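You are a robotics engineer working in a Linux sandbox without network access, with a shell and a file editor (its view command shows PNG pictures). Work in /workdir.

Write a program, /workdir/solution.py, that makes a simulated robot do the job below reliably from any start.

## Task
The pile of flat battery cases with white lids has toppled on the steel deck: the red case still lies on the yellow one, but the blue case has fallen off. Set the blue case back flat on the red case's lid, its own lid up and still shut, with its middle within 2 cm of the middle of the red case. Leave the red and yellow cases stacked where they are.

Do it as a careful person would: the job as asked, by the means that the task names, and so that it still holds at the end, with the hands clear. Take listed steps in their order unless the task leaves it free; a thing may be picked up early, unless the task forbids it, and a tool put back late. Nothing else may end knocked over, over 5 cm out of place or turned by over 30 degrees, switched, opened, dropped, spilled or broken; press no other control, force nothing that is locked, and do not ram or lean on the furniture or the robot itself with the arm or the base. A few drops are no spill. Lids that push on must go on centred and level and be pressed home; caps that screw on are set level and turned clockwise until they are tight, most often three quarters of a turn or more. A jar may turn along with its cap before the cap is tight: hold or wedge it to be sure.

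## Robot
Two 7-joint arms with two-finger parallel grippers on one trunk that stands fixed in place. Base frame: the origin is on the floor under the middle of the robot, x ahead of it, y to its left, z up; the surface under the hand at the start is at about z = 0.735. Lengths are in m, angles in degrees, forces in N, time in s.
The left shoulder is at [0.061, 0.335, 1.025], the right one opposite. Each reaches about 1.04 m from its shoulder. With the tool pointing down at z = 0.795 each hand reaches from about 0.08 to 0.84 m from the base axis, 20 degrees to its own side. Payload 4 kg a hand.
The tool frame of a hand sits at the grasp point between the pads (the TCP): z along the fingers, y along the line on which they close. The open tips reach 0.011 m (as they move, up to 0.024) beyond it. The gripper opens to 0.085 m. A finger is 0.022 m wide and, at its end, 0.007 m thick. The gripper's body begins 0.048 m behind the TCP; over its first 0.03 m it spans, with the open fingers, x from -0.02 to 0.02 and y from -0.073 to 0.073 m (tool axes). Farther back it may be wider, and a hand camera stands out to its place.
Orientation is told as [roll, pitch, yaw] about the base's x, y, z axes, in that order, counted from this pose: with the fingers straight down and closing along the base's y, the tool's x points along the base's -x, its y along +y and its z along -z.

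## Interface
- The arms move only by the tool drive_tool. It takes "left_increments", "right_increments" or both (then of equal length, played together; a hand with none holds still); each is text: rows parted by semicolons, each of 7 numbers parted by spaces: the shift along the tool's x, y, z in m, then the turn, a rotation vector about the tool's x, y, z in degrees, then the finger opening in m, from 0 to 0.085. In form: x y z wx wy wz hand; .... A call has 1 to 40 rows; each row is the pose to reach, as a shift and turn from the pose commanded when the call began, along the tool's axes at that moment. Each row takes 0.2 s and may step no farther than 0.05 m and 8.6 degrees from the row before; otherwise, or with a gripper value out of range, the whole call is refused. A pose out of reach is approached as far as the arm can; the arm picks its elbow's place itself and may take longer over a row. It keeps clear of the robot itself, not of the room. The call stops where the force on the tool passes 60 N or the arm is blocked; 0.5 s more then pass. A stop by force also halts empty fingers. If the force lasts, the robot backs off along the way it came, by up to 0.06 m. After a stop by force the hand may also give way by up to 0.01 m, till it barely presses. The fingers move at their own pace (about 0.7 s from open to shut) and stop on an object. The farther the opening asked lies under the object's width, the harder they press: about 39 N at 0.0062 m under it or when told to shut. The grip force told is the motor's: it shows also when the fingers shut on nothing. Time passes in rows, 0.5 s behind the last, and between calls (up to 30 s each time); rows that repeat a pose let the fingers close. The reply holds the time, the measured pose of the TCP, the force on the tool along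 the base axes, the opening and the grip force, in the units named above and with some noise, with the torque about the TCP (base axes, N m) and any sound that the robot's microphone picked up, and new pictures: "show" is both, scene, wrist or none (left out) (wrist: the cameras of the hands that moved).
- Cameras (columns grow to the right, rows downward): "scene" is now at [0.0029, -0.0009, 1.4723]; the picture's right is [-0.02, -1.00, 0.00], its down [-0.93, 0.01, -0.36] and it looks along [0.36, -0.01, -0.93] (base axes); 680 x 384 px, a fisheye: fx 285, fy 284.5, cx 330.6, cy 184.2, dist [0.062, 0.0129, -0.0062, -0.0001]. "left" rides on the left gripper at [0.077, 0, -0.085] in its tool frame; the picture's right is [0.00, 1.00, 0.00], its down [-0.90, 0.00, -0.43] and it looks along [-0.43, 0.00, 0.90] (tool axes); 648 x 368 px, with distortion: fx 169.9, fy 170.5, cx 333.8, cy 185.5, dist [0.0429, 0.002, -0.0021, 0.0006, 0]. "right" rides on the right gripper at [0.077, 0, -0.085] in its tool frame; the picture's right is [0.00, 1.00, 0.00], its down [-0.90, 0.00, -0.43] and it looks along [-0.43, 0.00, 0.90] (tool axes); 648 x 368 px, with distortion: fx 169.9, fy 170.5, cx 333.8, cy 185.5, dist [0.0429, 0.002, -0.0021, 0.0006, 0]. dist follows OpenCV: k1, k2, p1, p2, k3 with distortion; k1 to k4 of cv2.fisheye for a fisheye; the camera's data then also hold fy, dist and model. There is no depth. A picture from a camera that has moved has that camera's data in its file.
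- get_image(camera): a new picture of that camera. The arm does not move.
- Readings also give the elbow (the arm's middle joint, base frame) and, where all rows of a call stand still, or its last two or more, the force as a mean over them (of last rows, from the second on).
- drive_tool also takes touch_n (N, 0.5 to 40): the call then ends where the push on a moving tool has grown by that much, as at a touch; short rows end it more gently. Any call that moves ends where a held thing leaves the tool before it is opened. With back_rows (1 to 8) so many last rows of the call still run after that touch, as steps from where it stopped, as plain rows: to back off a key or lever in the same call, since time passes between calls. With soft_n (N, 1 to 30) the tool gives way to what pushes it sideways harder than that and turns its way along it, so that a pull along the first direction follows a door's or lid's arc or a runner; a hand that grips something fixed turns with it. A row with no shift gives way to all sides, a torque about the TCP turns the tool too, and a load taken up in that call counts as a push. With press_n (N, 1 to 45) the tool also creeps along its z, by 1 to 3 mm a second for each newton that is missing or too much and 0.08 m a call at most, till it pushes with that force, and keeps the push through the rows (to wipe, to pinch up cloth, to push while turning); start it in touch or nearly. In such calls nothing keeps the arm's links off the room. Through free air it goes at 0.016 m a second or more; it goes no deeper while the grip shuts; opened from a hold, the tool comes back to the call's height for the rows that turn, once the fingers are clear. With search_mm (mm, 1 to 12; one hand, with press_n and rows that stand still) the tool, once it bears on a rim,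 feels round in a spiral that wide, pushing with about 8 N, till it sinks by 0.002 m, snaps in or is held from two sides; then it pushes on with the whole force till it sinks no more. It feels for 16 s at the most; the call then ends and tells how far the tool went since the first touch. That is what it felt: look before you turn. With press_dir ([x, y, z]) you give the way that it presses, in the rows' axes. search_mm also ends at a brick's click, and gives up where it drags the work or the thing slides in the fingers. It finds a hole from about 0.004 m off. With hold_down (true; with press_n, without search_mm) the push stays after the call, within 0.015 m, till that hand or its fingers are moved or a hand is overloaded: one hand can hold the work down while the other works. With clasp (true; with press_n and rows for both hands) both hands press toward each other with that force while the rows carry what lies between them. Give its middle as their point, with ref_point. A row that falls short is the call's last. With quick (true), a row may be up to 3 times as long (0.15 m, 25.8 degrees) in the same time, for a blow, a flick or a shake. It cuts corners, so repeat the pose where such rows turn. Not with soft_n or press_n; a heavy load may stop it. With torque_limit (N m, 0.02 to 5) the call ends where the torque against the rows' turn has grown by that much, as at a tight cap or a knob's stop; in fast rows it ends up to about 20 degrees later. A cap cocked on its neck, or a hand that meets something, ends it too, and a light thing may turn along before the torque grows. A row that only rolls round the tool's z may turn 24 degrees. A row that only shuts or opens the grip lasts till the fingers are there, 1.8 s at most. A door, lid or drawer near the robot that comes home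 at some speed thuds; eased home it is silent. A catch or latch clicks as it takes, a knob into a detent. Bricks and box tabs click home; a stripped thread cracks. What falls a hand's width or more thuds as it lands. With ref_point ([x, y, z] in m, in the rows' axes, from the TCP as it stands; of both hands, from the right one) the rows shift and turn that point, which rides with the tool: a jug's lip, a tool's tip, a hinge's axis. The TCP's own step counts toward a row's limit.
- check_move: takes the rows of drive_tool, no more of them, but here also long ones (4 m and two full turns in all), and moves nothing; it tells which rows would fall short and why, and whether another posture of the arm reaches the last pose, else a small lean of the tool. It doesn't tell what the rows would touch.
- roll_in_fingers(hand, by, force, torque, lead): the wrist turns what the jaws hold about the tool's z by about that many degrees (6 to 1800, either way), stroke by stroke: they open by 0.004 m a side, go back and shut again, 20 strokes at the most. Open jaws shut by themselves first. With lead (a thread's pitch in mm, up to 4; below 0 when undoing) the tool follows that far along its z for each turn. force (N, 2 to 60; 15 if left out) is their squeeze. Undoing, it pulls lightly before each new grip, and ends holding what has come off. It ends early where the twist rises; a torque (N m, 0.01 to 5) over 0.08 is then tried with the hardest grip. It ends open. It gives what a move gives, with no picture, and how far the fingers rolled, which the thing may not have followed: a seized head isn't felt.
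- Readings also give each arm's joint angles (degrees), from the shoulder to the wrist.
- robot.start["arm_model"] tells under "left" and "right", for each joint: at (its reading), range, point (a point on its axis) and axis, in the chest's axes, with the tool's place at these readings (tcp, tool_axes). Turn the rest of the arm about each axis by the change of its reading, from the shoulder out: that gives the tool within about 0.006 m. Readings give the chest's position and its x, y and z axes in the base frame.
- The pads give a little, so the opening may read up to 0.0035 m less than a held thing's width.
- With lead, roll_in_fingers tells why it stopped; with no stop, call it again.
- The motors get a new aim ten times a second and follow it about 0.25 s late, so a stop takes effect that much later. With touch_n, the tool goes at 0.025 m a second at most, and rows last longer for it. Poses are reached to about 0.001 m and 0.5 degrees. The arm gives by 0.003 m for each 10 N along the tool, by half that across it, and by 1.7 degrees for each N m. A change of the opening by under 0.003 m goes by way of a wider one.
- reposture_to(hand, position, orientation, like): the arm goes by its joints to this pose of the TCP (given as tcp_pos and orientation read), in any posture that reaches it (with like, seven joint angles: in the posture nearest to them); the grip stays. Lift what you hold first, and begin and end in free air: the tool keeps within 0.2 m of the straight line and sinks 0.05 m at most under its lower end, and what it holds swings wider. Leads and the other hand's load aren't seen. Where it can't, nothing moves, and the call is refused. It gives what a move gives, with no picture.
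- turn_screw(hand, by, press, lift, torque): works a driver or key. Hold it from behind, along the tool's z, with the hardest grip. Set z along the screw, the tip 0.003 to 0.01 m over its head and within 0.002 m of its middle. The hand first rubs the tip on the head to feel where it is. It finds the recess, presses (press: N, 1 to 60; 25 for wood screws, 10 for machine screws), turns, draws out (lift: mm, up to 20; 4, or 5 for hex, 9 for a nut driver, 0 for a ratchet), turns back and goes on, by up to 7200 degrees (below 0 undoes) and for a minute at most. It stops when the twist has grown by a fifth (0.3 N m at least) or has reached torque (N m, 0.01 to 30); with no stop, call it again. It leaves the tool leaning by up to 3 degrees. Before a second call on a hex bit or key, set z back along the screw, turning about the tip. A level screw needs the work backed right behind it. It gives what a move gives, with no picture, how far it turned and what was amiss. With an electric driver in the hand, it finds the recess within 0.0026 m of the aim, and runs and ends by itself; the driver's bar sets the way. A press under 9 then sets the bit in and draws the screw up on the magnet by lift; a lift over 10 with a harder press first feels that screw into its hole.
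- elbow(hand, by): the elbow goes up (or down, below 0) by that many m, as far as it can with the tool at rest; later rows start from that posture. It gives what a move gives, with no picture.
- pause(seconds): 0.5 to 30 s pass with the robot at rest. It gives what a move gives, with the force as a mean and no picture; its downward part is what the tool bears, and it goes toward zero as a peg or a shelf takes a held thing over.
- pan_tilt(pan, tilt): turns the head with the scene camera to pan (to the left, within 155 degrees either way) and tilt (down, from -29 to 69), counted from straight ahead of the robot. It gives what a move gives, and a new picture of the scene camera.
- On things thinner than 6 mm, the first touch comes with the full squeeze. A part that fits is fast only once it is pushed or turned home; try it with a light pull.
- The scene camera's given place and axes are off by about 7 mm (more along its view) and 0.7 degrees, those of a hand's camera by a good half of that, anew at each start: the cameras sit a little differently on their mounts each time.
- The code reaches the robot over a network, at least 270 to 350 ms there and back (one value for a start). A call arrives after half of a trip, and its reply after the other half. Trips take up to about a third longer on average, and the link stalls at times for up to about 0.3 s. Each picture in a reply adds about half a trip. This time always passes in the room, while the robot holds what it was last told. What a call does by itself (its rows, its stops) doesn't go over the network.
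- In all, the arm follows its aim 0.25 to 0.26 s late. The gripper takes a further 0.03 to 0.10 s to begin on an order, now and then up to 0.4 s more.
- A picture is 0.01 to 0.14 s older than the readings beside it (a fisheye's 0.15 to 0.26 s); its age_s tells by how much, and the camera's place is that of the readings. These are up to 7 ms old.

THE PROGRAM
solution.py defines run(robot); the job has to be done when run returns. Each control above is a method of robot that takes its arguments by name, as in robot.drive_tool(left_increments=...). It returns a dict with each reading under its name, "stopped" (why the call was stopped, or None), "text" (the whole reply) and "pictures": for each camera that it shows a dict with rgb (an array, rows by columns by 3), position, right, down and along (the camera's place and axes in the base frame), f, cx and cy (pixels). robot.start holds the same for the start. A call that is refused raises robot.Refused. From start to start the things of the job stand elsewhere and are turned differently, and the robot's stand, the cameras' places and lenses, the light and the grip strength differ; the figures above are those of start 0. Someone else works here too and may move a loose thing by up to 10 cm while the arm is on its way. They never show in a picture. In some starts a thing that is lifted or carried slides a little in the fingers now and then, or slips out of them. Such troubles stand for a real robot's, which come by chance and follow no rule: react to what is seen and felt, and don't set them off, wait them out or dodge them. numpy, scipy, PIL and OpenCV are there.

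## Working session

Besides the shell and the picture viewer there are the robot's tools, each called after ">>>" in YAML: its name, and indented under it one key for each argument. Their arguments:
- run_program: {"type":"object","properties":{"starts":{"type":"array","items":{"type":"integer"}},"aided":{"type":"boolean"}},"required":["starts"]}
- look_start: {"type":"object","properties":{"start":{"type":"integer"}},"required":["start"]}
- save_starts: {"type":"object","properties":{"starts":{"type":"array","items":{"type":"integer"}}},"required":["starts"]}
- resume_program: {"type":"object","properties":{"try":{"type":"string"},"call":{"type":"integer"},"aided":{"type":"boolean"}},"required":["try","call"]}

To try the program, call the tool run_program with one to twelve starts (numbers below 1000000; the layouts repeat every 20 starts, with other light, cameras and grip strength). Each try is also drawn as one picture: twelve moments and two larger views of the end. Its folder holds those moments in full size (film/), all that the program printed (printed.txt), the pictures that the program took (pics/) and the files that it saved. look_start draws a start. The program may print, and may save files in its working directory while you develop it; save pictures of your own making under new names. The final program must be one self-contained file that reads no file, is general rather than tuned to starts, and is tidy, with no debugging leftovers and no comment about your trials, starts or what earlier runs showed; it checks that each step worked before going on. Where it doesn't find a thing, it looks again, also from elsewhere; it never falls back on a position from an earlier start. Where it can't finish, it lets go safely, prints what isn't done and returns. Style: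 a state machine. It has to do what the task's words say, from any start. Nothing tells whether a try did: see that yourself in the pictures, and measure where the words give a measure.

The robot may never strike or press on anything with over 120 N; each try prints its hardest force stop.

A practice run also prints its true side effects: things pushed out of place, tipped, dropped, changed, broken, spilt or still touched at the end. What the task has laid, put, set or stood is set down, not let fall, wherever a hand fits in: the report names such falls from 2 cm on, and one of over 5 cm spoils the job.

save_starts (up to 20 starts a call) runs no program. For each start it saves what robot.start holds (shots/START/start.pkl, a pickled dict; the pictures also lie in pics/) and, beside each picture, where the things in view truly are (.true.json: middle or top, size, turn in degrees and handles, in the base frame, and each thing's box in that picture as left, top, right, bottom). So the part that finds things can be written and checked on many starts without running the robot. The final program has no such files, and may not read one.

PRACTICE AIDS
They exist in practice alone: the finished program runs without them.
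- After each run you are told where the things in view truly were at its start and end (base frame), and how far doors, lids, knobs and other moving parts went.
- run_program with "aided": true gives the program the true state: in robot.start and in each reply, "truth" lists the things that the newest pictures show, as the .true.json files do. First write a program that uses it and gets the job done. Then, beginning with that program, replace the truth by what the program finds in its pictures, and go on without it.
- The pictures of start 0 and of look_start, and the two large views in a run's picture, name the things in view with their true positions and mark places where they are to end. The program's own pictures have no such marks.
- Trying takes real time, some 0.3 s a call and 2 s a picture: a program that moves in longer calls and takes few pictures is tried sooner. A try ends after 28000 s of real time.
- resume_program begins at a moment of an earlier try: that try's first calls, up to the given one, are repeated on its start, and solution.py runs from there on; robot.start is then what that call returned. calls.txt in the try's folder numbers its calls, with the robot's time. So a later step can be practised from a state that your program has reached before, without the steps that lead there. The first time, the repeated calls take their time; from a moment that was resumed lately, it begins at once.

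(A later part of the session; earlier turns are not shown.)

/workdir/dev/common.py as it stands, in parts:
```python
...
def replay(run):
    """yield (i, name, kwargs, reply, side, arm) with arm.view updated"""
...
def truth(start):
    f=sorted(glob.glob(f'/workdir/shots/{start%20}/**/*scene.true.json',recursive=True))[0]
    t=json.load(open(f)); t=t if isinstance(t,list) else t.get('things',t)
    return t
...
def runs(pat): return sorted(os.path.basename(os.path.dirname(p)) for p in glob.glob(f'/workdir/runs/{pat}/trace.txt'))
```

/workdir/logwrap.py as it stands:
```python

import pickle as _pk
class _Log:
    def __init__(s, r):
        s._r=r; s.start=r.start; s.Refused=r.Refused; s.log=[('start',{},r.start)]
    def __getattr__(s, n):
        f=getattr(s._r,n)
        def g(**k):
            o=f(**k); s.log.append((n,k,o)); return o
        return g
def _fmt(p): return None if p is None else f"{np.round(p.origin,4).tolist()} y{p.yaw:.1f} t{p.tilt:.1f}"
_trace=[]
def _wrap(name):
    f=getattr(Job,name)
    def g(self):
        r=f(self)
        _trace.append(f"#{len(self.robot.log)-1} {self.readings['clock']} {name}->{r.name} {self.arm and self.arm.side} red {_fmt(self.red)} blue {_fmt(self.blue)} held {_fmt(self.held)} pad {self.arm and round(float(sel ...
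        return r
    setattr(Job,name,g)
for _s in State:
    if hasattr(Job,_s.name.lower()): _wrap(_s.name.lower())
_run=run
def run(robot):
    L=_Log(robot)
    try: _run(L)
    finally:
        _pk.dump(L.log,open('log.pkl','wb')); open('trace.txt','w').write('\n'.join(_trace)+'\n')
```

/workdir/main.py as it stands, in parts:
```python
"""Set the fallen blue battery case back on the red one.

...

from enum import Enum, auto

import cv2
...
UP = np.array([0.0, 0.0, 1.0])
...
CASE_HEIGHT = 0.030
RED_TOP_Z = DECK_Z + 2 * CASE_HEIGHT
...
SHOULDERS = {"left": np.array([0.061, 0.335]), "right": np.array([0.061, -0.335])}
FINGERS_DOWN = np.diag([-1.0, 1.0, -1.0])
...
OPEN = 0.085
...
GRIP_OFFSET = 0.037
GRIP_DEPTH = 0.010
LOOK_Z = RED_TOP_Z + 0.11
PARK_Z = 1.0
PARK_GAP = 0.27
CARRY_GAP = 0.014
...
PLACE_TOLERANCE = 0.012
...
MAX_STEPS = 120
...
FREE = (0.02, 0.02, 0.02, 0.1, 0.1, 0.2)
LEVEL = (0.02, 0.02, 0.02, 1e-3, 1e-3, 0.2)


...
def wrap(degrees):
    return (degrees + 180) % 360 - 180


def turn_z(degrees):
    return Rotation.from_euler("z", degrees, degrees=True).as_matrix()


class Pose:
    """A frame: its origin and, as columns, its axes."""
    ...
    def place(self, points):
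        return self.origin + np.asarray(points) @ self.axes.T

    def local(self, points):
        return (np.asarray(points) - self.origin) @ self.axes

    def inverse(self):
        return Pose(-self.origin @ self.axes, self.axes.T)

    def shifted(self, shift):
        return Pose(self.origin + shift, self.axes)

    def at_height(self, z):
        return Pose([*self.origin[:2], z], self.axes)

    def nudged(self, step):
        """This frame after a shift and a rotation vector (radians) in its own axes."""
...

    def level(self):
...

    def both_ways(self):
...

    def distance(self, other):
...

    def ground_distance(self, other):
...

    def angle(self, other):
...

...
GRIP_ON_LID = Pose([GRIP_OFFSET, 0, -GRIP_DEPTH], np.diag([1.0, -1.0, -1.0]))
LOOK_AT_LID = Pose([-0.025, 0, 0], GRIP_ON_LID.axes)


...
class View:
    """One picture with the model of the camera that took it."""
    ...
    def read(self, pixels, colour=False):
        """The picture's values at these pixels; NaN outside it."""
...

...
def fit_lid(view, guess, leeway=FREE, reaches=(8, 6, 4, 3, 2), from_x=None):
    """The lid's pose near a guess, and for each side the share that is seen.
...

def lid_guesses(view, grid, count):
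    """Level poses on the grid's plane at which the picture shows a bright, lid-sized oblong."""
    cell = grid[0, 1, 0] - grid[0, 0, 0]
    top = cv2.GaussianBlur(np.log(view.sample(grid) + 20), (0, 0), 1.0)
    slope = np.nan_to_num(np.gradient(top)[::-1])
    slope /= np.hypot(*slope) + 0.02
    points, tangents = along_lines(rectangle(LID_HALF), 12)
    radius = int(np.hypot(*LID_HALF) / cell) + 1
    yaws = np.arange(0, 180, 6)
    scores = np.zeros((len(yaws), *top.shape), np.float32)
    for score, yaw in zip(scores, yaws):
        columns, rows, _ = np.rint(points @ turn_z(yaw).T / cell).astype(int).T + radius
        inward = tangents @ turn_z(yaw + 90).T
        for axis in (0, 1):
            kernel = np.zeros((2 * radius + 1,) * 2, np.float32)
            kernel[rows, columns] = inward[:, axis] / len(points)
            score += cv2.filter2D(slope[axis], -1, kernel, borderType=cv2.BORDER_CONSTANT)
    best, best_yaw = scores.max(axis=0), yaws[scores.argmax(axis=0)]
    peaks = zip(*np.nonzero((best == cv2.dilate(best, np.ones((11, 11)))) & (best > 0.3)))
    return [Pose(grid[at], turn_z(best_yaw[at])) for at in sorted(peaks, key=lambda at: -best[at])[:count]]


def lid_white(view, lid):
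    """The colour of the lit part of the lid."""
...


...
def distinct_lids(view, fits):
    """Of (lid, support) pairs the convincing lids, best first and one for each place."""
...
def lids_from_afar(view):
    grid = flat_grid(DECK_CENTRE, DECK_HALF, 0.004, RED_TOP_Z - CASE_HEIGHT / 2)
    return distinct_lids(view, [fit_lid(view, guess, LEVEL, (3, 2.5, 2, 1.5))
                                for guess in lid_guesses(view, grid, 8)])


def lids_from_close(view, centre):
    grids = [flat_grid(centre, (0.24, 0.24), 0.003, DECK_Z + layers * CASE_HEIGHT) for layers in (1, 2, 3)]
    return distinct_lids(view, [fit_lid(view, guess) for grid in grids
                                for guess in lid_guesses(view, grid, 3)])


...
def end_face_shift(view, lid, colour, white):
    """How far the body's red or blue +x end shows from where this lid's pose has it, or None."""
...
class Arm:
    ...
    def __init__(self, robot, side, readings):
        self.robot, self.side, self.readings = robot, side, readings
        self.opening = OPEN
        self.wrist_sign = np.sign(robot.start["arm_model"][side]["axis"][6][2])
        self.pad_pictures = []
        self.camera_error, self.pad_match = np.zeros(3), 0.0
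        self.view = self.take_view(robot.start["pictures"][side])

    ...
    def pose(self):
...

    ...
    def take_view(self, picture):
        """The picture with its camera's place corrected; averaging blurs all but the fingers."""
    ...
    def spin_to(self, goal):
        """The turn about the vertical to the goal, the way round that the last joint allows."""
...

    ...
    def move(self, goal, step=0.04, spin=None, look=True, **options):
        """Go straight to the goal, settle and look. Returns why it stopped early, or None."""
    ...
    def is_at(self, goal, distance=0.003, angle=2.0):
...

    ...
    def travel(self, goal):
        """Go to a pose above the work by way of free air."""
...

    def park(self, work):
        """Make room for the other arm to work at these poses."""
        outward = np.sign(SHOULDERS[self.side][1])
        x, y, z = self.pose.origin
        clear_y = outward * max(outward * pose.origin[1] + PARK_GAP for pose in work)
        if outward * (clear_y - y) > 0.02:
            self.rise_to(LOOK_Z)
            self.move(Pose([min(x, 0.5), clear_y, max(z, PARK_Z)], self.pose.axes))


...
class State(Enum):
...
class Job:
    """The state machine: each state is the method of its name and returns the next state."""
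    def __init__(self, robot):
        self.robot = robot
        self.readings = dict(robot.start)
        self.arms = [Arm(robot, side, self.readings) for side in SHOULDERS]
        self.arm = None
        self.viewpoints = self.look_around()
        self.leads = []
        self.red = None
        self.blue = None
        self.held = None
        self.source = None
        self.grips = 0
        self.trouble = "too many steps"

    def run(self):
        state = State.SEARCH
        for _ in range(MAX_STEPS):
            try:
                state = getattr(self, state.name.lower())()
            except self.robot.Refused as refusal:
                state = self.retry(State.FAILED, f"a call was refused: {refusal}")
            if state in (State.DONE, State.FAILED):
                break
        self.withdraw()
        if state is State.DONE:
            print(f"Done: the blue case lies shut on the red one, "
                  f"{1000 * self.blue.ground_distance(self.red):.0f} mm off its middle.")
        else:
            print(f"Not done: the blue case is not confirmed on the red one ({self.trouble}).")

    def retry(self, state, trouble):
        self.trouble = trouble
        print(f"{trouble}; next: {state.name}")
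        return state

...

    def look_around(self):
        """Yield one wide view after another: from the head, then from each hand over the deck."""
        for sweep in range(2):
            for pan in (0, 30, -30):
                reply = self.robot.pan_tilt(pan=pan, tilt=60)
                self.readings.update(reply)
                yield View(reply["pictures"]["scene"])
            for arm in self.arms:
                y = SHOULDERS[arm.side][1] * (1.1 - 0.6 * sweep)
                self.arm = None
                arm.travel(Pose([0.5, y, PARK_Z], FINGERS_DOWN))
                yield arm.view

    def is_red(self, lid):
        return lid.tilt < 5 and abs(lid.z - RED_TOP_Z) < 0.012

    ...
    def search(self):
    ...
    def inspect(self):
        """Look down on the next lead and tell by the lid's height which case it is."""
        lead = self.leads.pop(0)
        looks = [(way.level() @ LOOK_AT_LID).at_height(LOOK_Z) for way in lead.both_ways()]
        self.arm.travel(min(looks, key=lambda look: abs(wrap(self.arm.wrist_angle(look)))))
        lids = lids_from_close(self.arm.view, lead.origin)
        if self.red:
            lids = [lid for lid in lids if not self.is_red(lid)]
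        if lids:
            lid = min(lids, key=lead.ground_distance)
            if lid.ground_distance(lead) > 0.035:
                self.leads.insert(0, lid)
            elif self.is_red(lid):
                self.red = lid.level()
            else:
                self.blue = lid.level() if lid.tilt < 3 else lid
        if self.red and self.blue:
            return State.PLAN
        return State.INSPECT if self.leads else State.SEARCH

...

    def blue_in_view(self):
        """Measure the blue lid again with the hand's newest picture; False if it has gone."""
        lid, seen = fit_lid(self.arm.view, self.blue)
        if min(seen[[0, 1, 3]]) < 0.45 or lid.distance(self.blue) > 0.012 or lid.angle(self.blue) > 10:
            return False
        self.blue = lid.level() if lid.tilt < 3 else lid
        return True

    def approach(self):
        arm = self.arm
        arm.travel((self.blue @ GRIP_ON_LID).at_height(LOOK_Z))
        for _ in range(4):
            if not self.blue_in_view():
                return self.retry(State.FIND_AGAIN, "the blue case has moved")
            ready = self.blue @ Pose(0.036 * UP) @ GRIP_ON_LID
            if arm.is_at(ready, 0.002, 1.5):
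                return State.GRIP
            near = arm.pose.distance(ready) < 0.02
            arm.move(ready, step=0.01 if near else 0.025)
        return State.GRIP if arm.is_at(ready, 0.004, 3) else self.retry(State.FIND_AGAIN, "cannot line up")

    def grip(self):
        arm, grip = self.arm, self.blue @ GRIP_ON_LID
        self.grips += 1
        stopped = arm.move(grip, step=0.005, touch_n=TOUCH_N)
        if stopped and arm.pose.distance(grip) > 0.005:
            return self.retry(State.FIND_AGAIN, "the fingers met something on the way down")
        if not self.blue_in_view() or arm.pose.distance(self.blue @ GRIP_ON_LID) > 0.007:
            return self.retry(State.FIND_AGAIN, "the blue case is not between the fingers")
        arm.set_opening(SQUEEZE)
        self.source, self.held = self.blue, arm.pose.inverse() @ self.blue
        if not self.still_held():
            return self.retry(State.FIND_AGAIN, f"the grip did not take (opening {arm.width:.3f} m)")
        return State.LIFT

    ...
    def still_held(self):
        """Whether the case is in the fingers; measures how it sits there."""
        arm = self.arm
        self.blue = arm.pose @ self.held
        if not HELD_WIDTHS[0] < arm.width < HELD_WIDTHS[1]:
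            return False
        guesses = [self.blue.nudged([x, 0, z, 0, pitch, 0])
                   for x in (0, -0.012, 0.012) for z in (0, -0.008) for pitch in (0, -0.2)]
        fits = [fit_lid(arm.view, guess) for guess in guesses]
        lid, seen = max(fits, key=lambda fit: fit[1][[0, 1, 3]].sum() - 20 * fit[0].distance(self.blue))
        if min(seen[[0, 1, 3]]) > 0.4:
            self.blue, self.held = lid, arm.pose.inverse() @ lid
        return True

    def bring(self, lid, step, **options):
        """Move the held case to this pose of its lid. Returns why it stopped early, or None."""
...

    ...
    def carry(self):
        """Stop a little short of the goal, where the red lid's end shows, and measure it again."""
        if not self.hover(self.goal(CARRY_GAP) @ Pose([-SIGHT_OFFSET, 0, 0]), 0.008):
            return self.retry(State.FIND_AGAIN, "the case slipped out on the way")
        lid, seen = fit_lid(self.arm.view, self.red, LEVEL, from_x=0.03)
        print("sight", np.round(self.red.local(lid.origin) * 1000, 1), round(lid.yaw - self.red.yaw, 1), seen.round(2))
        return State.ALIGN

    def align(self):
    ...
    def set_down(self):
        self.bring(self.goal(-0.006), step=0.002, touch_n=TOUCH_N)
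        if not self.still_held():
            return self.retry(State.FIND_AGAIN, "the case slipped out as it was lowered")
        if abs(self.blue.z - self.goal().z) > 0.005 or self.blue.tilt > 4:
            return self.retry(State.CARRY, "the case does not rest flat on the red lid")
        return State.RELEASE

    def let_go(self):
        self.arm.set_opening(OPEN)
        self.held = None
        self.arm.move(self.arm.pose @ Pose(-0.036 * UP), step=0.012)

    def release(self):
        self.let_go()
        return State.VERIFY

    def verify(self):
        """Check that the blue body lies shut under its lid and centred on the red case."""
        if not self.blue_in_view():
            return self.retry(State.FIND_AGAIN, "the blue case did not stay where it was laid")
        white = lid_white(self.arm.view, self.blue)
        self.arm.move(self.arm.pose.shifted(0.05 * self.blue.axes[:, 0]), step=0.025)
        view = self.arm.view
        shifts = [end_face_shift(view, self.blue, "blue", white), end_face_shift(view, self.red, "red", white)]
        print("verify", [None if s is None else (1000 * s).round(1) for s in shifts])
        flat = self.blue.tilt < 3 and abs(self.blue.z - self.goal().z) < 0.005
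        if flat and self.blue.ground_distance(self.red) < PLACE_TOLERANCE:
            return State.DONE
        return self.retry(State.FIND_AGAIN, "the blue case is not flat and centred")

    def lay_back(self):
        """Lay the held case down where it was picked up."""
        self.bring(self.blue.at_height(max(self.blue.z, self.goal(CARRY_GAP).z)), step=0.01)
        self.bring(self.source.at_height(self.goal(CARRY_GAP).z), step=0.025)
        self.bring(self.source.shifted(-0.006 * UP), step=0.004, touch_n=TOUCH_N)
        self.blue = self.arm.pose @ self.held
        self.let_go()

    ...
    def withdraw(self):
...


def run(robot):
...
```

View /tmp/a.png

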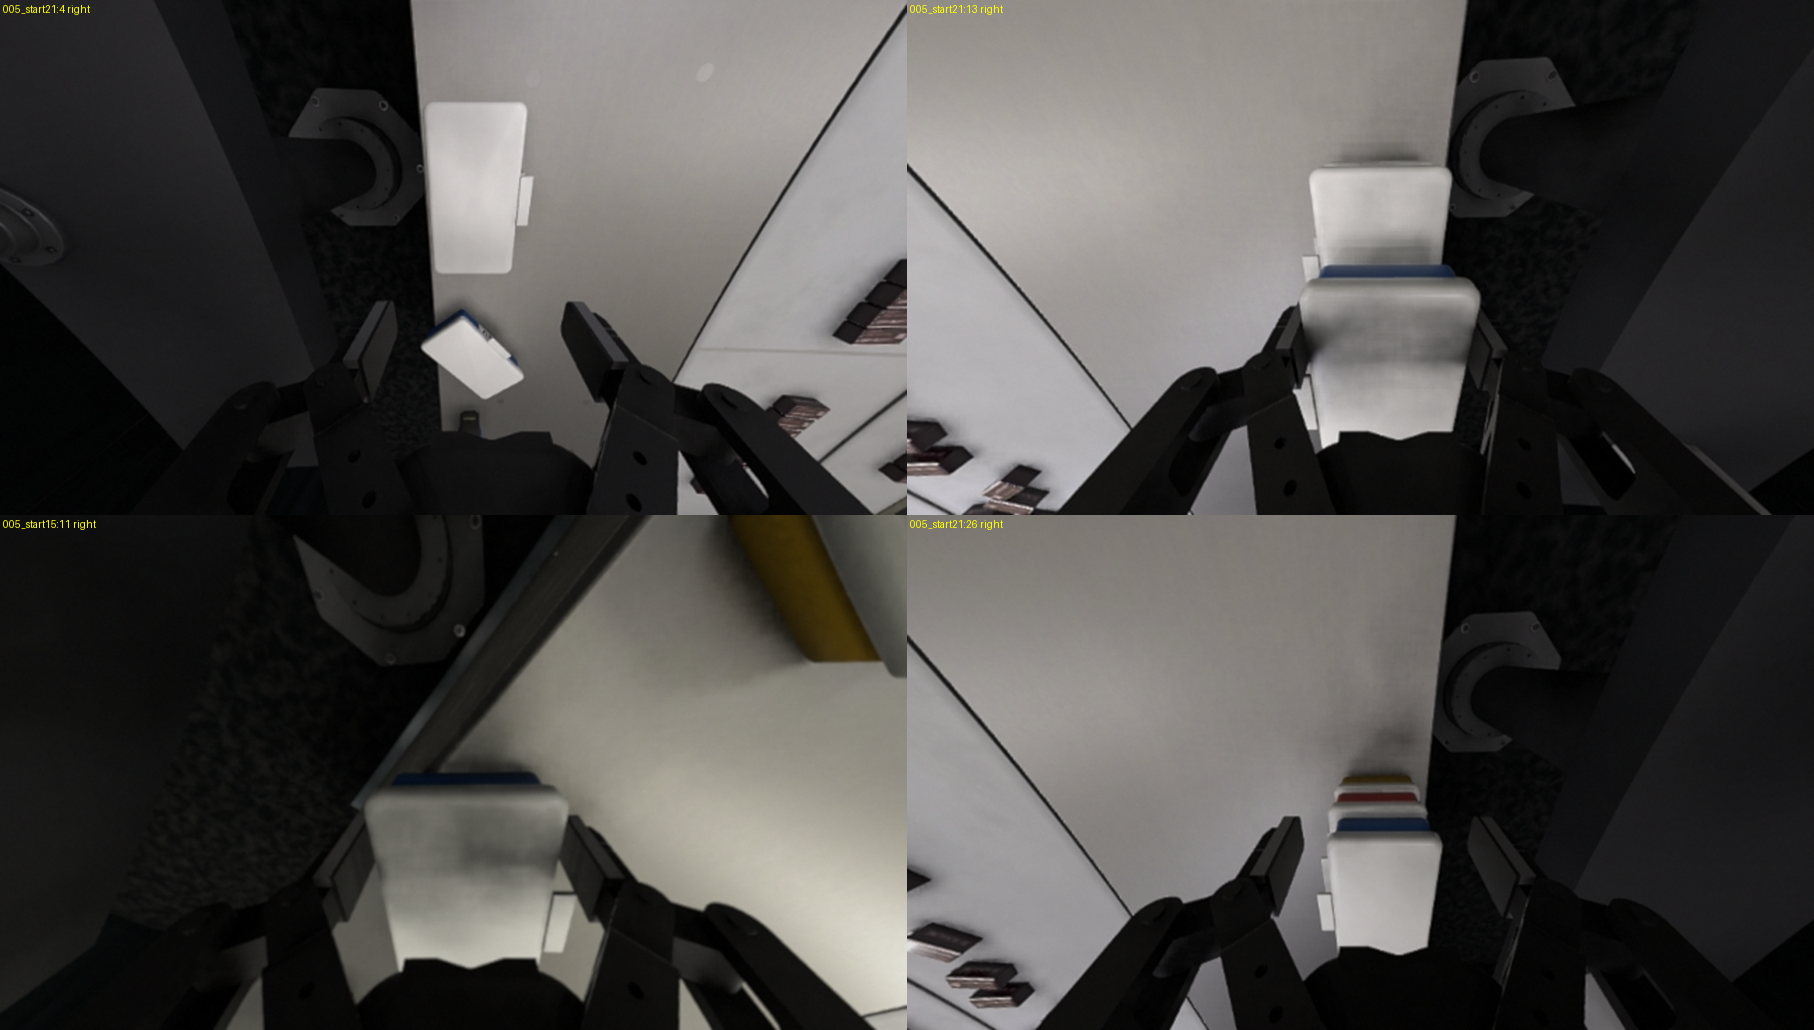

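```bash
cd /workdir/dev && cat > e2.py <<'E'
from common import *
from multiprocessing import Pool
def one(run):
    st=int(run.split('start')[1]); T=truth(st)
    cs=[t for t in T if t['name']=='battery case']
    b=[c for c in cs if abs(c['yaw']-130)<2][0]; r=[c for c in cs if c['centre'][2]>0.77][0]
    blue=Pose([*b['centre'][:2],0.765],turn_z(130)); red=Pose([*r['centre'][:2],0.795],turn_z(90))
    out=[]; lifted=False; held=None
    for i,k,o,arm in replay(run):
        w=arm.width; v=arm.view
        if w>0.08:
            if lifted: continue
            for name,l in (('blue',blue),('red',red)):
                l=max(l.both_ways(),key=lambda p:p.axes[:,0]@arm.pose.axes[:,0])
                if l.ground_distance(arm.pose)>0.06: continue
                h=arm.pose.z-l.z
                kind=name+('_look' if h>0.06 else '_ready' if h>0.01 else '_grip')
                fx=-0.04 if kind=='blue_grip' else None
                f,s=fit_lid(v,l,from_x=fx); g,t=fit_lid(v,f.level(),LEVEL,from_x=fx)
                out.append((kind,run,i,l.local(f.origin)*1000,f.tilt,s,l.local(g.origin)*1000,t))
        else:
            lifted=True
            if held is None: held=GRIP_ON_LID.inverse()
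            l=arm.pose@held
            f,s=fit_lid(v,l); g,t=fit_lid(v,l,(0.02,0.003,0.02,0.02,0.3,0.03),from_x=-0.04)
            out.append(('held',run,i,l.local(f.origin)*1000,f.angle(l),s,l.local(g.origin)*1000,t,g.angle(l)))
    return out
if __name__=='__main__':
    res=sum(Pool(8).map(one,runs('00[45]*')),[])
    np.set_printoptions(precision=2,suppress=True,linewidth=200)
    for kind in sorted({r[0] for r in res}):
        R_=[r for r in res if r[0]==kind]
        print(kind,len(R_),'free rms',np.sqrt(np.mean([r[3]**2 for r in R_],0)),'max',np.abs([r[3] for r in R_]).max(0),'tilt',np.percentile([r[4] for r in R_],[50,95,100]))
        print('     alt rms',np.sqrt(np.mean([r[6]**2 for r in R_],0)),'max',np.abs([r[6] for r in R_]).max(0), np.percentile([r[8] for r in R_],[50,95,100]) if kind=='held' else '')
        print('     seen min',np.min([r[5] for r in R_],0),'alt',np.min([r[7] for r in R_],0),'alt mean min',min(r[7].mean() for r in R_),'drop',np.percentile([r[5].mean()-r[7].mean() for r in R_],[50,95,100]))
        for r in sorted(R_,key=lambda r:-r[4])[:3]: print('       ',r[1:])
E
nproc; python3 e2.py
```

```text
2
blue_grip 20 free rms [1.72 1.29 1.11] max [2.81 2.66 1.52] tilt [0.82 7.   7.39]
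     alt rms [1.94 1.13 1.02] max [3.53 2.74 1.53] 
     seen min [0.5  0.56 0.65] alt [0.95 0.4  0.6 ] alt mean min 0.7451837 drop [0.   0.04 0.05]
        ('005_start22', 9, array([ 0.05, -1.46, -0.92]), np.float64(7.393183800098359), array([0.55, 0.65, 0.75], dtype=float32), array([ 1.11,  0.64, -1.32]), array([0.95, 0.7 , 0.7 ], dtype=float32))
        ('004_start7', 10, array([ 0.84, -2.28, -0.37]), np.float64(6.975642718064643), array([0.5 , 0.65, 0.85], dtype=float32), array([ 1.92, -0.18, -0.41]), array([1.  , 0.75, 0.8 ], dtype=float32))
        ('004_start15', 10, array([-2.81, -0.64, -1.49]), np.float64(1.626613317564905), array([1.  , 0.85, 0.65], dtype=float32), array([-2.93, -0.17, -1.47]), array([1.  , 0.8 , 0.69], dtype=float32))
blue_look 47 free rms [1.91 1.5  0.87] max [4.83 3.37 3.16] tilt [0.69 1.32 1.62]
     alt rms [1.87 1.52 1.17] max [5.   3.4  2.59] 
     seen min [0.55 0.65 1.   0.65] alt [0.55 0.65 1.   0.65] alt mean min 0.7875 drop [0.   0.02 0.05]
        ('005_start21', 5, array([2.54, 1.69, 0.81]), np.float64(1.6235069133841271), array([1.  , 0.85, 1.  , 1.  ], dtype=float32), array([2.5 , 1.54, 1.15]), array([1.  , 0.75, 1.  , 1.  ], dtype=float32))
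        ('004_start15', 8, array([ 0.85,  0.38, -0.49]), np.float64(1.392929530478096), array([1.  , 1.  , 1.  , 0.75], dtype=float32), array([ 0.44,  0.55, -2.54]), array([1. , 1. , 1. , 0.9], dtype=float32))
        ('005_start15', 8, array([ 0.97,  0.48, -0.17]), np.float64(1.3870119995827246), array([1. , 1. , 1. , 0.7], dtype=float32), array([ 0.56,  0.5 , -2.12]), array([1.  , 0.95, 1.  , 0.85], dtype=float32))
blue_ready 31 free rms [1.62 1.19 1.04] max [4.08 2.85 1.92] tilt [0.48 1.06 1.42]
     alt rms [1.83 1.23 1.41] max [4.09 2.91 2.8 ] 
     seen min [0.6 0.7 0.9 0.7] alt [0.55 0.6  1.   0.45] alt mean min 0.8625 drop [0.01 0.1  0.11]
        ('005_start13', 7, array([-1.55,  0.24, -1.32]), np.float64(1.4187737769479627), array([1. , 1. , 0.9, 0.9], dtype=float32), array([-2.07,  0.61, -2.14]), array([1.  , 1.  , 1.  , 0.85], dtype=float32))
        ('005_start15', 9, array([-0.98, -0.2 , -1.69]), np.float64(1.130938065381341), array([1.  , 0.95, 1.  , 1.  ], dtype=float32), array([-1.56, -0.01, -2.8 ]), array([1.  , 0.85, 1.  , 0.75], dtype=float32))
        ('004_start15', 9, array([-0.91,  0.06, -1.12]), np.float64(0.983434666412447), array([1.  , 0.85, 1.  , 1.  ], dtype=float32), array([-1.56,  0.17, -2.32]), array([0.95, 0.85, 1.  , 0.7 ], dtype=float32))
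held 174 free rms [1.36 0.93 0.97] max [3.76 3.28 2.69] tilt [0.76 3.43 9.94]
     alt rms [1.4  0.75 0.99] max [3.58 3.   2.65] [0.56 1.03 1.17]
     seen min [0.4  0.5  0.   0.32] alt [0.4  0.65 0.7 ] alt mean min 0.7 drop [-0.26 -0.2  -0.12]
        ('004_start15', 15, array([ 0.84, -3.28,  0.63]), np.float64(9.937067527086544), array([0.4 , 0.61, 0.12, 0.7 ], dtype=float32), array([-1.42, -0.15, -0.62]), array([0.9, 0.9, 0.8], dtype=float32), np.float64(0.7891479744536742))
        ('005_start13', 14, array([ 0.1 , -1.95,  0.64]), np.float64(8.389760713041001), array([0.45, 0.8 , 0.13, 0.8 ], dtype=float32), array([-1.39,  0.27, -0.84]), array([0.9 , 0.8 , 0.77], dtype=float32), np.float64(0.772951550508641))
        ('004_start15', 66, array([ 1.85, -2.88,  1.04]), np.float64(7.600505183720516), array([0.45, 0.66, 0.28, 0.76], dtype=float32), array([-1.09, -0.34,  0.28]), array([0.85, 0.85, 0.75], dtype=float32), np.float64(0.6337806963473167))
red_look 18 free rms [2.01 1.07 1.46] max [3.52 2.6  4.83] tilt [0.9  2.05 5.01]
     alt rms [2.04 1.18 0.9 ] max [3.83 2.76 2.26] 
     seen min [1.   0.67 1.   0.65] alt [1.  0.7 1.  0. ] alt mean min 0.75 drop [0.   0.03 0.16]
        ('005_start21', 4, array([1.56, 1.96, 4.83]), np.float64(5.009151332577531), array([1.  , 1.  , 1.  , 0.65], dtype=float32), array([2.67, 2.76, 0.56]), array([1., 1., 1., 0.], dtype=float32))
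        ('005_start15', 3, array([ 1.63, -0.01,  1.34]), np.float64(1.5308080164037527), array([1. , 1. , 1. , 0.7], dtype=float32), array([ 1.91,  0.36, -0.03]), array([1. , 1. , 1. , 0.9], dtype=float32))
        ('005_start24', 4, array([ 2.32, -1.21, -0.28]), np.float64(1.3053945821385422), array([1. , 1. , 1. , 0.7], dtype=float32), array([ 1.9 , -1.17,  0.76]), array([1.  , 0.95, 1.  , 0.7 ], dtype=float32))
```

```bash
cd /workdir && python3 - <<'E'
s=open('main.py').read()
def rep(a,b,n=1):
    global s
    assert s.count(a)==n,(a,s.count(a))
    s=s.replace(a,b)
def between(a,b,new):
    global s
    i=s.index(a); j=s.index(b,i); s=s[:i]+new+s[j:]
rep('from enum import Enum, auto\n','from contextlib import suppress\nfrom enum import Enum, auto\n')
rep('''LEVEL = (0.02, 0.02, 0.02, 1e-3, 1e-3, 0.2)
''','''SAME_TILT = (0.02, 0.02, 0.02, 1e-3, 1e-3, 0.2)
IN_JAWS = (0.02, 0.003, 0.02, 0.02, 0.3, 0.03)
''')
rep('fit_lid(view, guess, LEVEL, (3','fit_lid(view, guess, SAME_TILT, (3')
rep('''GRIP_DEPTH = 0.010
''','''GRIP_DEPTH = 0.010
STAND_OFF = 0.036
''')
rep('''LOOK_AT_LID = Pose([-0.025, 0, 0], GRIP_ON_LID.axes)
''','''READY_ON_LID = GRIP_ON_LID.shifted(STAND_OFF * UP)
LOOK_AT_LID = Pose([-0.025, 0, 0], GRIP_ON_LID.axes)
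LOOK_AT_END = READY_ON_LID.shifted([0.05, 0, 0])
''')
rep('''def lid_guesses(view, grid, count):''','''def refit_end(view, lid, leeway, from_x):
    """This lid measured again by its +x end, or None if the picture does not show it there."""
    found, seen = fit_lid(view, lid, leeway, from_x=from_x)
    shown = seen[0] > 0.45 and seen[1:].mean() > 0.4
    return found if shown and found.distance(lid) < 0.012 and found.angle(lid) < 12 else None


def settled(view, lid):
    """A lid that does not clearly lean, measured again as a level one."""
    return fit_lid(view, lid.level(), SAME_TILT)[0].level() if lid.tilt < 8 else lid


def lid_guesses(view, grid, count):''')
rep('''    return distinct_lids(view, [fit_lid(view, guess) for grid in grids
                                for guess in lid_guesses(view, grid, 3)])
''','''    fits = [fit_lid(view, guess) for grid in grids for guess in lid_guesses(view, grid, 3)]
    return [settled(view, lid) for lid in distinct_lids(view, fits)]
''')
between('    def run(self):','    def retry(self','''    def run(self):
        state = State.SEARCH
        try:
            for _ in range(MAX_STEPS):
                state = getattr(self, state.name.lower())()
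                if state in (State.DONE, State.FAILED):
                    break
            else:
                self.trouble = "too many steps"
        except self.robot.Refused as refusal:
            self.trouble = f"a call was refused: {refusal}"
        with suppress(self.robot.Refused):
            self.withdraw()
        if state is State.DONE:
            print(f"Done: the blue case lies shut on the red one, "
                  f"{1000 * self.blue.ground_distance(self.red):.0f} mm off its middle.")
        else:
            print(f"Not done: the blue case is not confirmed on the red one ({self.trouble}).")

''')
rep('self.trouble = "too many steps"\n\n    def run','self.trouble = None\n\n    def run')
between('    def look_around(self):','    def is_red(self','''    def head_view(self, pan):
        reply = self.robot.pan_tilt(pan=pan, tilt=60)
        self.readings.update(reply)
        return View(reply["pictures"]["scene"])

    def look_around(self):
        """Yield one wide view after another, from the head and from each hand over the deck."""
        yield self.head_view(0)
        for x, y in ((0.45, 0.3), (0.6, 0.17)):
            for arm in self.arms:
                arm.travel(Pose([x, arm.outward * y, PARK_Z], FINGERS_DOWN))
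                yield arm.view
            for pan in (0, 30, -30):
                yield self.head_view(pan)

''')
rep('''        self.opening = OPEN
        self.wrist_sign''','''        self.opening = OPEN
        self.outward = np.sign(SHOULDERS[side][1])
        self.wrist_sign''')
rep('''        outward = np.sign(SHOULDERS[self.side][1])
        x, y, z = self.pose.origin
        clear_y = outward * max(outward * pose.origin[1] + PARK_GAP for pose in work)
        if outward * (clear_y - y) > 0.02:''','''        x, y, z = self.pose.origin
        clear_y = self.outward * max(self.outward * pose.origin[1] + PARK_GAP for pose in work)
        if self.outward * (clear_y - y) > 0.02:''')
rep('return lid.tilt < 5 and abs(lid.z - RED_TOP_Z) < 0.012','return lid.tilt < 1 and abs(lid.z - RED_TOP_Z) < 0.012')
rep('''                self.red = lid.level()
            else:
                self.blue = lid.level() if lid.tilt < 3 else lid
''','''                self.red = lid
            else:
                self.blue = lid
''')
between('    def blue_in_view(self):','    def grip(self):','''    def blue_in_view(self):
        """Measure the blue lid again with the hand's newest picture; False if it has gone."""
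        lid = refit_end(self.arm.view, self.blue, SAME_TILT, from_x=-0.04)
        self.blue = lid or self.blue
        return lid is not None

    def is_home(self):
        goal = self.goal()
        return (self.blue.ground_distance(goal) < PLACE_TOLERANCE and abs(self.blue.z - goal.z) < 0.006
                and self.blue.tilt < 4 and self.blue.angle(goal) < 10)

    def approach(self):
        """Line the open fingers up just over the blue lid, following it by eye."""
        arm = self.arm
        arm.travel((self.blue @ READY_ON_LID).at_height(LOOK_Z))
        for tolerance in (0.002, 0.002, 0.003, 0.004):
            if not self.blue_in_view():
                return self.retry(State.FIND_AGAIN, "the blue case is no longer where it was seen")
            ready = self.blue @ READY_ON_LID
            if arm.is_at(ready, tolerance):
                return State.VERIFY if self.is_home() else State.GRIP
            arm.move(ready, step=0.01 if arm.pose.distance(ready) < 0.02 else 0.025)
        return self.retry(State.FIND_AGAIN, "the hand does not line up with the blue case")

''')
between('        guesses = [self.blue.nudged([x, 0, z, 0, pitch, 0])','        return True\n\n    def bring','''        guesses = [self.blue.nudged([x, 0, z, 0, pitch, 0])
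                   for x in (0, -0.012, 0.012) for z in (0, -0.008) for pitch in (0, -0.2)]
        fits = [fit_lid(arm.view, guess, IN_JAWS, from_x=-0.04) for guess in guesses]
        lid, seen = max(fits, key=lambda fit: fit[1].sum() - 20 * fit[0].distance(self.blue))
        if seen.min() > 0.4:
            self.blue, self.held = lid, arm.pose.inverse() @ lid
''')
rep('''        lid, seen = fit_lid(self.arm.view, self.red, LEVEL, from_x=0.03)
        print("sight", np.round(self.red.local(lid.origin) * 1000, 1), round(lid.yaw - self.red.yaw, 1), seen.round(2))
        return State.ALIGN
''','''        red = refit_end(self.arm.view, self.red, SAME_TILT, from_x=0.03)
        if red is None:
            return self.retry(State.PUT_BACK, "the red case is no longer where it was seen")
        self.red = red.level()
        return State.ALIGN
''')
rep('''        if abs(self.blue.z - self.goal().z) > 0.005 or self.blue.tilt > 4:
''','''        if not self.is_home():
''')
rep('self.arm.pose @ Pose(-0.036 * UP)','self.arm.pose @ Pose(-STAND_OFF * UP)')
between('    def release(self):','    def lay_back(self):','''    def release(self):
        self.let_go()
        self.blue = self.blue.level()
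        if not self.blue_in_view() or not self.is_home():
            return self.retry(State.FIND_AGAIN, "the blue case did not stay where it was laid")
        return State.VERIFY

    def verify(self):
        """Look at the pile's end: the blue body must lie under its lid and right over the red one."""
        arm = self.arm
        white = lid_white(arm.view, self.blue)
        for lid in self.blue.both_ways():
            arm.move(lid @ LOOK_AT_END, step=0.025, spin=arm.spin_to(lid @ LOOK_AT_END))
            blue = end_face_shift(arm.view, lid, "blue", white)
            red = end_face_shift(arm.view, lid.shifted(-CASE_HEIGHT * UP), "red", white)
            if blue is not None and red is not None:
                self.red = Pose(lid.place([*(red - blue), -CASE_HEIGHT]), self.red.axes)
                if self.is_home():
                    return State.DONE
                return self.retry(State.PLAN, "the blue case lies off the red one's middle")
        return self.retry(State.FAILED, "the blue and red bodies do not show under the top lid")

''')
rep('''        self.held = None
        if self.arm.opening < OPEN:''','''        self.held = None
        if self.arm.opening < OPEN:''')
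open('main.py','w').write(s)
E
cat > inject.py <<'E'

import os as _os, re as _re
_SC=%s
_m=_re.search(r'start(\d+)',_os.getcwd())
_key=int(_m[1]) if _m else None
def _scenario(robot):
    if _key in _SC: return _SC[_key]
    import hashlib
    return None
def _raw(job,*ops):
    a=job.arm
    r=job.robot.drive_tool(**{a.side+'_increments':';'.join(f'0 0 0 0 0 0 {o}' for o in ops)},show='wrist')
    job.readings.update(r)
_carry=Job.carry; _approach=Job.approach; _done=set()
def _c(self):
    sc=_scenario(self.robot)
    if sc and 'c' not in _done and sc[0] in('drop','loose'):
        _done.add('c')
        a,b=self.blue,self.goal(CARRY_GAP)
        D=a.ground_distance(b); f=max(0,1-sc[1]/D)
        p=Pose(a.origin+f*(b.origin-a.origin)+np.array(sc[2] if len(sc)>2 else (0,0,0)),turn_z(a.yaw+f*wrap(b.yaw-a.yaw)))
        self.bring(p,step=0.025)
        if sc[0]=='drop': _raw(self,.085,.085,.085,.064,.064)
        else: _raw(self,sc[3],sc[3],sc[3],.064,.064)
        print('injected',sc,self.arm.width)
        self.arm.view=self.arm.take_view(self.readings['pictures'][self.arm.side])
        if not self.still_held(): return self.retry(State.FIND_AGAIN,'slipped (injected)')
    return _carry(self)
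Job.carry=_c
def _a(self):
    sc=_scenario(self.robot)
    if sc and 'a' not in _done and sc[0] in('blue','red'):
        _done.add('a')
        setattr(self,sc[0],getattr(self,sc[0]).shifted(np.array(sc[1])))
        print('injected',sc)
    return _approach(self)
Job.approach=_a
E
cat > mk.sh <<'E'
#!/bin/bash
# mk.sh '{start: scenario}'
python3 - "$1" <<'P'
import sys
m=open('/workdir/main.py').read(); inj=open('/workdir/inject.py').read().replace('_SC=%s','_SC='+sys.argv[1]) if sys.argv[1] else ''
open('/workdir/solution.py','w').write(m+inj+open('/workdir/logwrap.py').read())
P
python3 -c "import ast;ast.parse(open('/workdir/solution.py').read())"
E
chmod +x mk.sh; cat >> inject.py <<'E'
print(_os.getcwd(), _key)
E
./mk.sh "{0:('drop',0.22),3:('drop',0.11),7:('drop',0.085)}"; python3 - <<'E'
import json,glob
ys=[]
for n in range(20):
    for f in glob.glob(f'/workdir/shots/{n}/**/*.true.json',recursive=True):
        t=json.load(open(f)); t=t if isinstance(t,list) else t['things']
        ys+=[(n,*x['centre']) for x in t if 'switch' in x['name']]
print(sorted(set(ys),key=lambda r:r[2]))
E
```

```text
[]
```

>>> run_program:
  starts: [0,3,7]

```text
start 0: the program ran to its end; ended at 81 s after 33 calls; force stops 0; side effects: none; picture: runs/006_start0/film.png
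truly, at the start (base frame, m): battery case middle [0.47, -0.223, 0.748], turned 130.0 degrees; battery case middle [0.465, -0.003, 0.778], turned 90.0 degrees; case lid middle [0.47, -0.003, 0.79], turned 90.0 degrees; case lid middle [0.47, -0.003, 0.76], turned 90.0 degrees; battery case middle [0.465, -0.003, 0.748], turned 90.0 degrees; tape measure middle [0.465, -0.403, 0.768], turned 90.0 degrees; case lid middle [0.474, -0.22, 0.76], turned 130.0 degrees; block battery middle [0.821, 0.048, 0.744], turned 93.0 degrees; block battery middle [0.827, 0.19, 0.744], turned 114.0 degrees; block battery middle [0.822, 0.02, 0.744], turned 93.0 degrees; block battery middle [0.839, 0.165, 0.744], turned 115.0 degrees; block battery middle [0.849, 0.139, 0.744], turned 113.0 degrees; block battery middle [0.822, -0.008, 0.744], turned 93.0 degrees; block battery middle [0.862, 0.114, 0.744], turned 114.0 degrees; block battery middle [0.824, -0.035, 0.744], turned 94.0 degrees; block battery middle [0.845, 0.281, 0.744], turned 35.0 degrees
truly, at the end (base frame, m): battery case middle [0.465, -0.002, 0.808], turned 90.0 degrees; battery case middle [0.465, -0.003, 0.778], turned 90.0 degrees; case lid middle [0.47, -0.002, 0.82], turned 90.0 degrees; case lid middle [0.47, -0.003, 0.79], turned 90.0 degrees; case lid middle [0.47, -0.003, 0.76], turned 90.0 degrees; battery case middle [0.465, -0.003, 0.748], turned 90.0 degrees; tape measure middle [0.465, -0.403, 0.768], turned 90.0 degrees; block battery middle [0.824, -0.035, 0.744], turned 94.0 degrees; block battery middle [0.822, -0.008, 0.744], turned 93.0 degrees; block battery middle [0.822, 0.02, 0.744], turned 93.0 degrees; block battery middle [0.829, -0.18, 0.744], turned 84.0 degrees; block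 battery middle [0.825, -0.208, 0.744], turned 84.0 degrees; block battery middle [0.827, 0.19, 0.744], turned 114.0 degrees; block battery middle [0.821, 0.048, 0.744], turned 93.0 degrees; block battery middle [0.823, -0.236, 0.744], turned 85.0 degrees; block battery middle [0.845, 0.281, 0.744], turned 35.0 degrees
/workdir/runs/006_start0 0
injected ('drop', 0.22) 0.0644
slipped (injected); next: FIND_AGAIN
Done: the blue case lies shut on the red one, 2 mm off its middle.

start 3: the program ran to its end; ended at 311 s after 157 calls; force stops 0; side effects: none; picture: runs/006_start3/film.png
truly, at the start (base frame, m): battery case middle [0.547, -0.18, 0.748], turned 130.0 degrees; battery case middle [0.542, 0.04, 0.778], turned 90.0 degrees; case lid middle [0.547, 0.04, 0.79], turned 90.0 degrees; tape measure middle [0.542, -0.36, 0.768], turned 90.0 degrees; case lid middle [0.547, 0.04, 0.76], turned 90.0 degrees; case lid middle [0.551, -0.177, 0.76], turned 130.0 degrees; battery case middle [0.542, 0.04, 0.748], turned 90.0 degrees; block battery middle [0.825, -0.308, 0.744], turned 84.0 degrees; block battery middle [0.823, -0.336, 0.744], turned 85.0 degrees; block battery middle [0.829, -0.28, 0.744], turned 84.0 degrees; block battery middle [0.82, -0.364, 0.744], turned 84.0 degrees; block battery middle [0.797, -0.433, 0.744], turned 90.0 degrees; block battery middle [0.798, -0.461, 0.744], turned 90.0 degrees; block battery middle [0.827, 0.09, 0.744], turned 114.0 degrees; block battery middle [0.824, -0.136, 0.744], turned 94.0 degrees; block battery middle [0.798, -0.489, 0.744], turned 90.0 degrees
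truly, at the end (base frame, m): battery case middle [0.551, -0.101, 0.748], turned 87.0 degrees; battery case middle [0.542, 0.041, 0.778], turned 90.0 degrees; case lid middle [0.555, -0.101, 0.76], turned 87.0 degrees; case lid middle [0.547, 0.041, 0.79], turned 90.0 degrees; case lid middle [0.547, 0.04, 0.76], turned 90.0 degrees; battery case middle [0.542, 0.04, 0.748], turned 90.0 degrees; tape measure middle [0.542, -0.36, 0.768], turned 90.0 degrees; block battery middle [0.822, -0.108, 0.744], turned 93.0 degrees; block battery middle [0.824, -0.136, 0.744], turned 94.0 degrees; block battery middle [0.822, -0.08, 0.744], turned 93.0 degrees; block battery middle [0.821, -0.052, 0.744], turned 93.0 degrees; block battery middle [0.829, -0.28, 0.744], turned 84.0 degrees; block battery middle [0.825, -0.308, 0.744], turned 84.0 degrees; block battery middle [0.849, 0.038, 0.744], turned 113.0 degrees; block battery middle [0.862, 0.014, 0.744], turned 114.0 degrees; block battery middle [0.823, -0.336, 0.744], turned 85.0 degrees
/workdir/runs/006_start3 3
injected ('drop', 0.11) 0.0644
slipped (injected); next: FIND_AGAIN
the blue case is no longer where it was seen; next: FIND_AGAIN
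the blue case is no longer where it was seen; next: FIND_AGAIN
the blue case is no longer where it was seen; next: FIND_AGAIN
the fingers met something on the way down; next: FIND_AGAIN
the blue case is no longer where it was seen; next: FIND_AGAIN
the blue case is no longer where it was seen; next: FIND_AGAIN
the blue case is no longer where it was seen; next: FIND_AGAIN
the blue case is no longer where it was seen; next: FIND_AGAIN
the blue case is no longer where it was seen; next: FIND_AGAIN
the blue case is no longer where it was seen; next: FIND_AGAIN
the blue case is no longer where it was seen; next: FIND_AGAIN
the blue case is no longer where it was seen; next: FIND_AGAIN
the blue case is no longer where it was seen; next: FIND_AGAIN
the blue case is no longer where it was seen; next: FIND_AGAIN
the blue case is no longer where it was seen; next: FIND_AGAIN
the blue case is no longer where it was seen; next: FIND_AGAIN
the blue case is no longer where it was seen; next: FIND_AGAIN
the blue case is no longer where it was seen; next: FIND_AGAIN
the blue case is no longer where it was seen; next: FIND_AGAIN
the blue case is no longer where it was seen; next: FIND_AGAIN
the blue case is no longer where it was seen; next: FIND_AGAIN
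the blue case is no longer where it was seen; next: FIND_AGAIN
the blue case is no longer where it was seen; next: FIND_AGAIN
the blue case is no longer where it was seen; next: FIND_AGAIN
the blue case is no longer where it was seen; next: FIND_AGAIN
the blue case is no longer where it was seen; next: FIND_AGAIN
the blue case is no longer where it was seen; next: FIND_AGAIN
Not done: the blue case is not confirmed on the red one (too many steps).

start 7: the program ran to its end; ended at 83 s after 33 calls; force stops 0; side effects: none; picture: runs/006_start7/film.png
truly, at the start (base frame, m): battery case middle [0.556, -0.13, 0.748], turned 130.0 degrees; battery case middle [0.551, 0.09, 0.778], turned 90.0 degrees; case lid middle [0.556, 0.09, 0.79], turned 90.0 degrees; case lid middle [0.556, 0.09, 0.76], turned 90.0 degrees; battery case middle [0.551, 0.09, 0.748], turned 90.0 degrees; tape measure middle [0.551, -0.31, 0.768], turned 90.0 degrees; case lid middle [0.56, -0.127, 0.76], turned 130.0 degrees; block battery middle [0.827, 0.14, 0.744], turned 114.0 degrees; block battery middle [0.839, 0.115, 0.744], turned 115.0 degrees; block battery middle [0.849, 0.089, 0.744], turned 113.0 degrees; block battery middle [0.845, 0.231, 0.744], turned 35.0 degrees; block battery middle [0.821, -0.002, 0.744], turned 93.0 degrees; block battery middle [0.822, -0.03, 0.744], turned 93.0 degrees; block battery middle [0.862, 0.064, 0.744], turned 114.0 degrees; block battery middle [0.85, 0.304, 0.744], turned 72.0 degrees; block battery middle [0.822, -0.058, 0.744], turned 93.0 degrees
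truly, at the end (base frame, m): battery case middle [0.551, 0.09, 0.808], turned 90.0 degrees; battery case middle [0.551, 0.091, 0.778], turned 90.0 degrees; case lid middle [0.556, 0.09, 0.82], turned 90.0 degrees; case lid middle [0.556, 0.091, 0.79], turned 90.0 degrees; case lid middle [0.556, 0.09, 0.76], turned 90.0 degrees; battery case middle [0.551, 0.09, 0.748], turned 90.0 degrees; block battery middle [0.827, 0.14, 0.744], turned 114.0 degrees; block battery middle [0.839, 0.115, 0.744], turned 115.0 degrees; block battery middle [0.845, 0.231, 0.744], turned 35.0 degrees; block battery middle [0.849, 0.089, 0.744], turned 113.0 degrees; block battery middle [0.85, 0.304, 0.744], turned 72.0 degrees; block battery middle [0.821, -0.002, 0.744], turned 93.0 degrees; block battery middle [0.862, 0.064, 0.744], turned 114.0 degrees; block battery middle [0.822, -0.03, 0.744], turned 93.0 degrees; block battery middle [0.858, 0.354, 0.744], turned 80.0 degrees; block battery middle [0.815, 0.417, 0.744], turned 125.0 degrees
/workdir/runs/006_start7 7
injected ('drop', 0.085) 0.0644
slipped (injected); next: FIND_AGAIN
Done: the blue case lies shut on the red one, 2 mm off its middle.
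```

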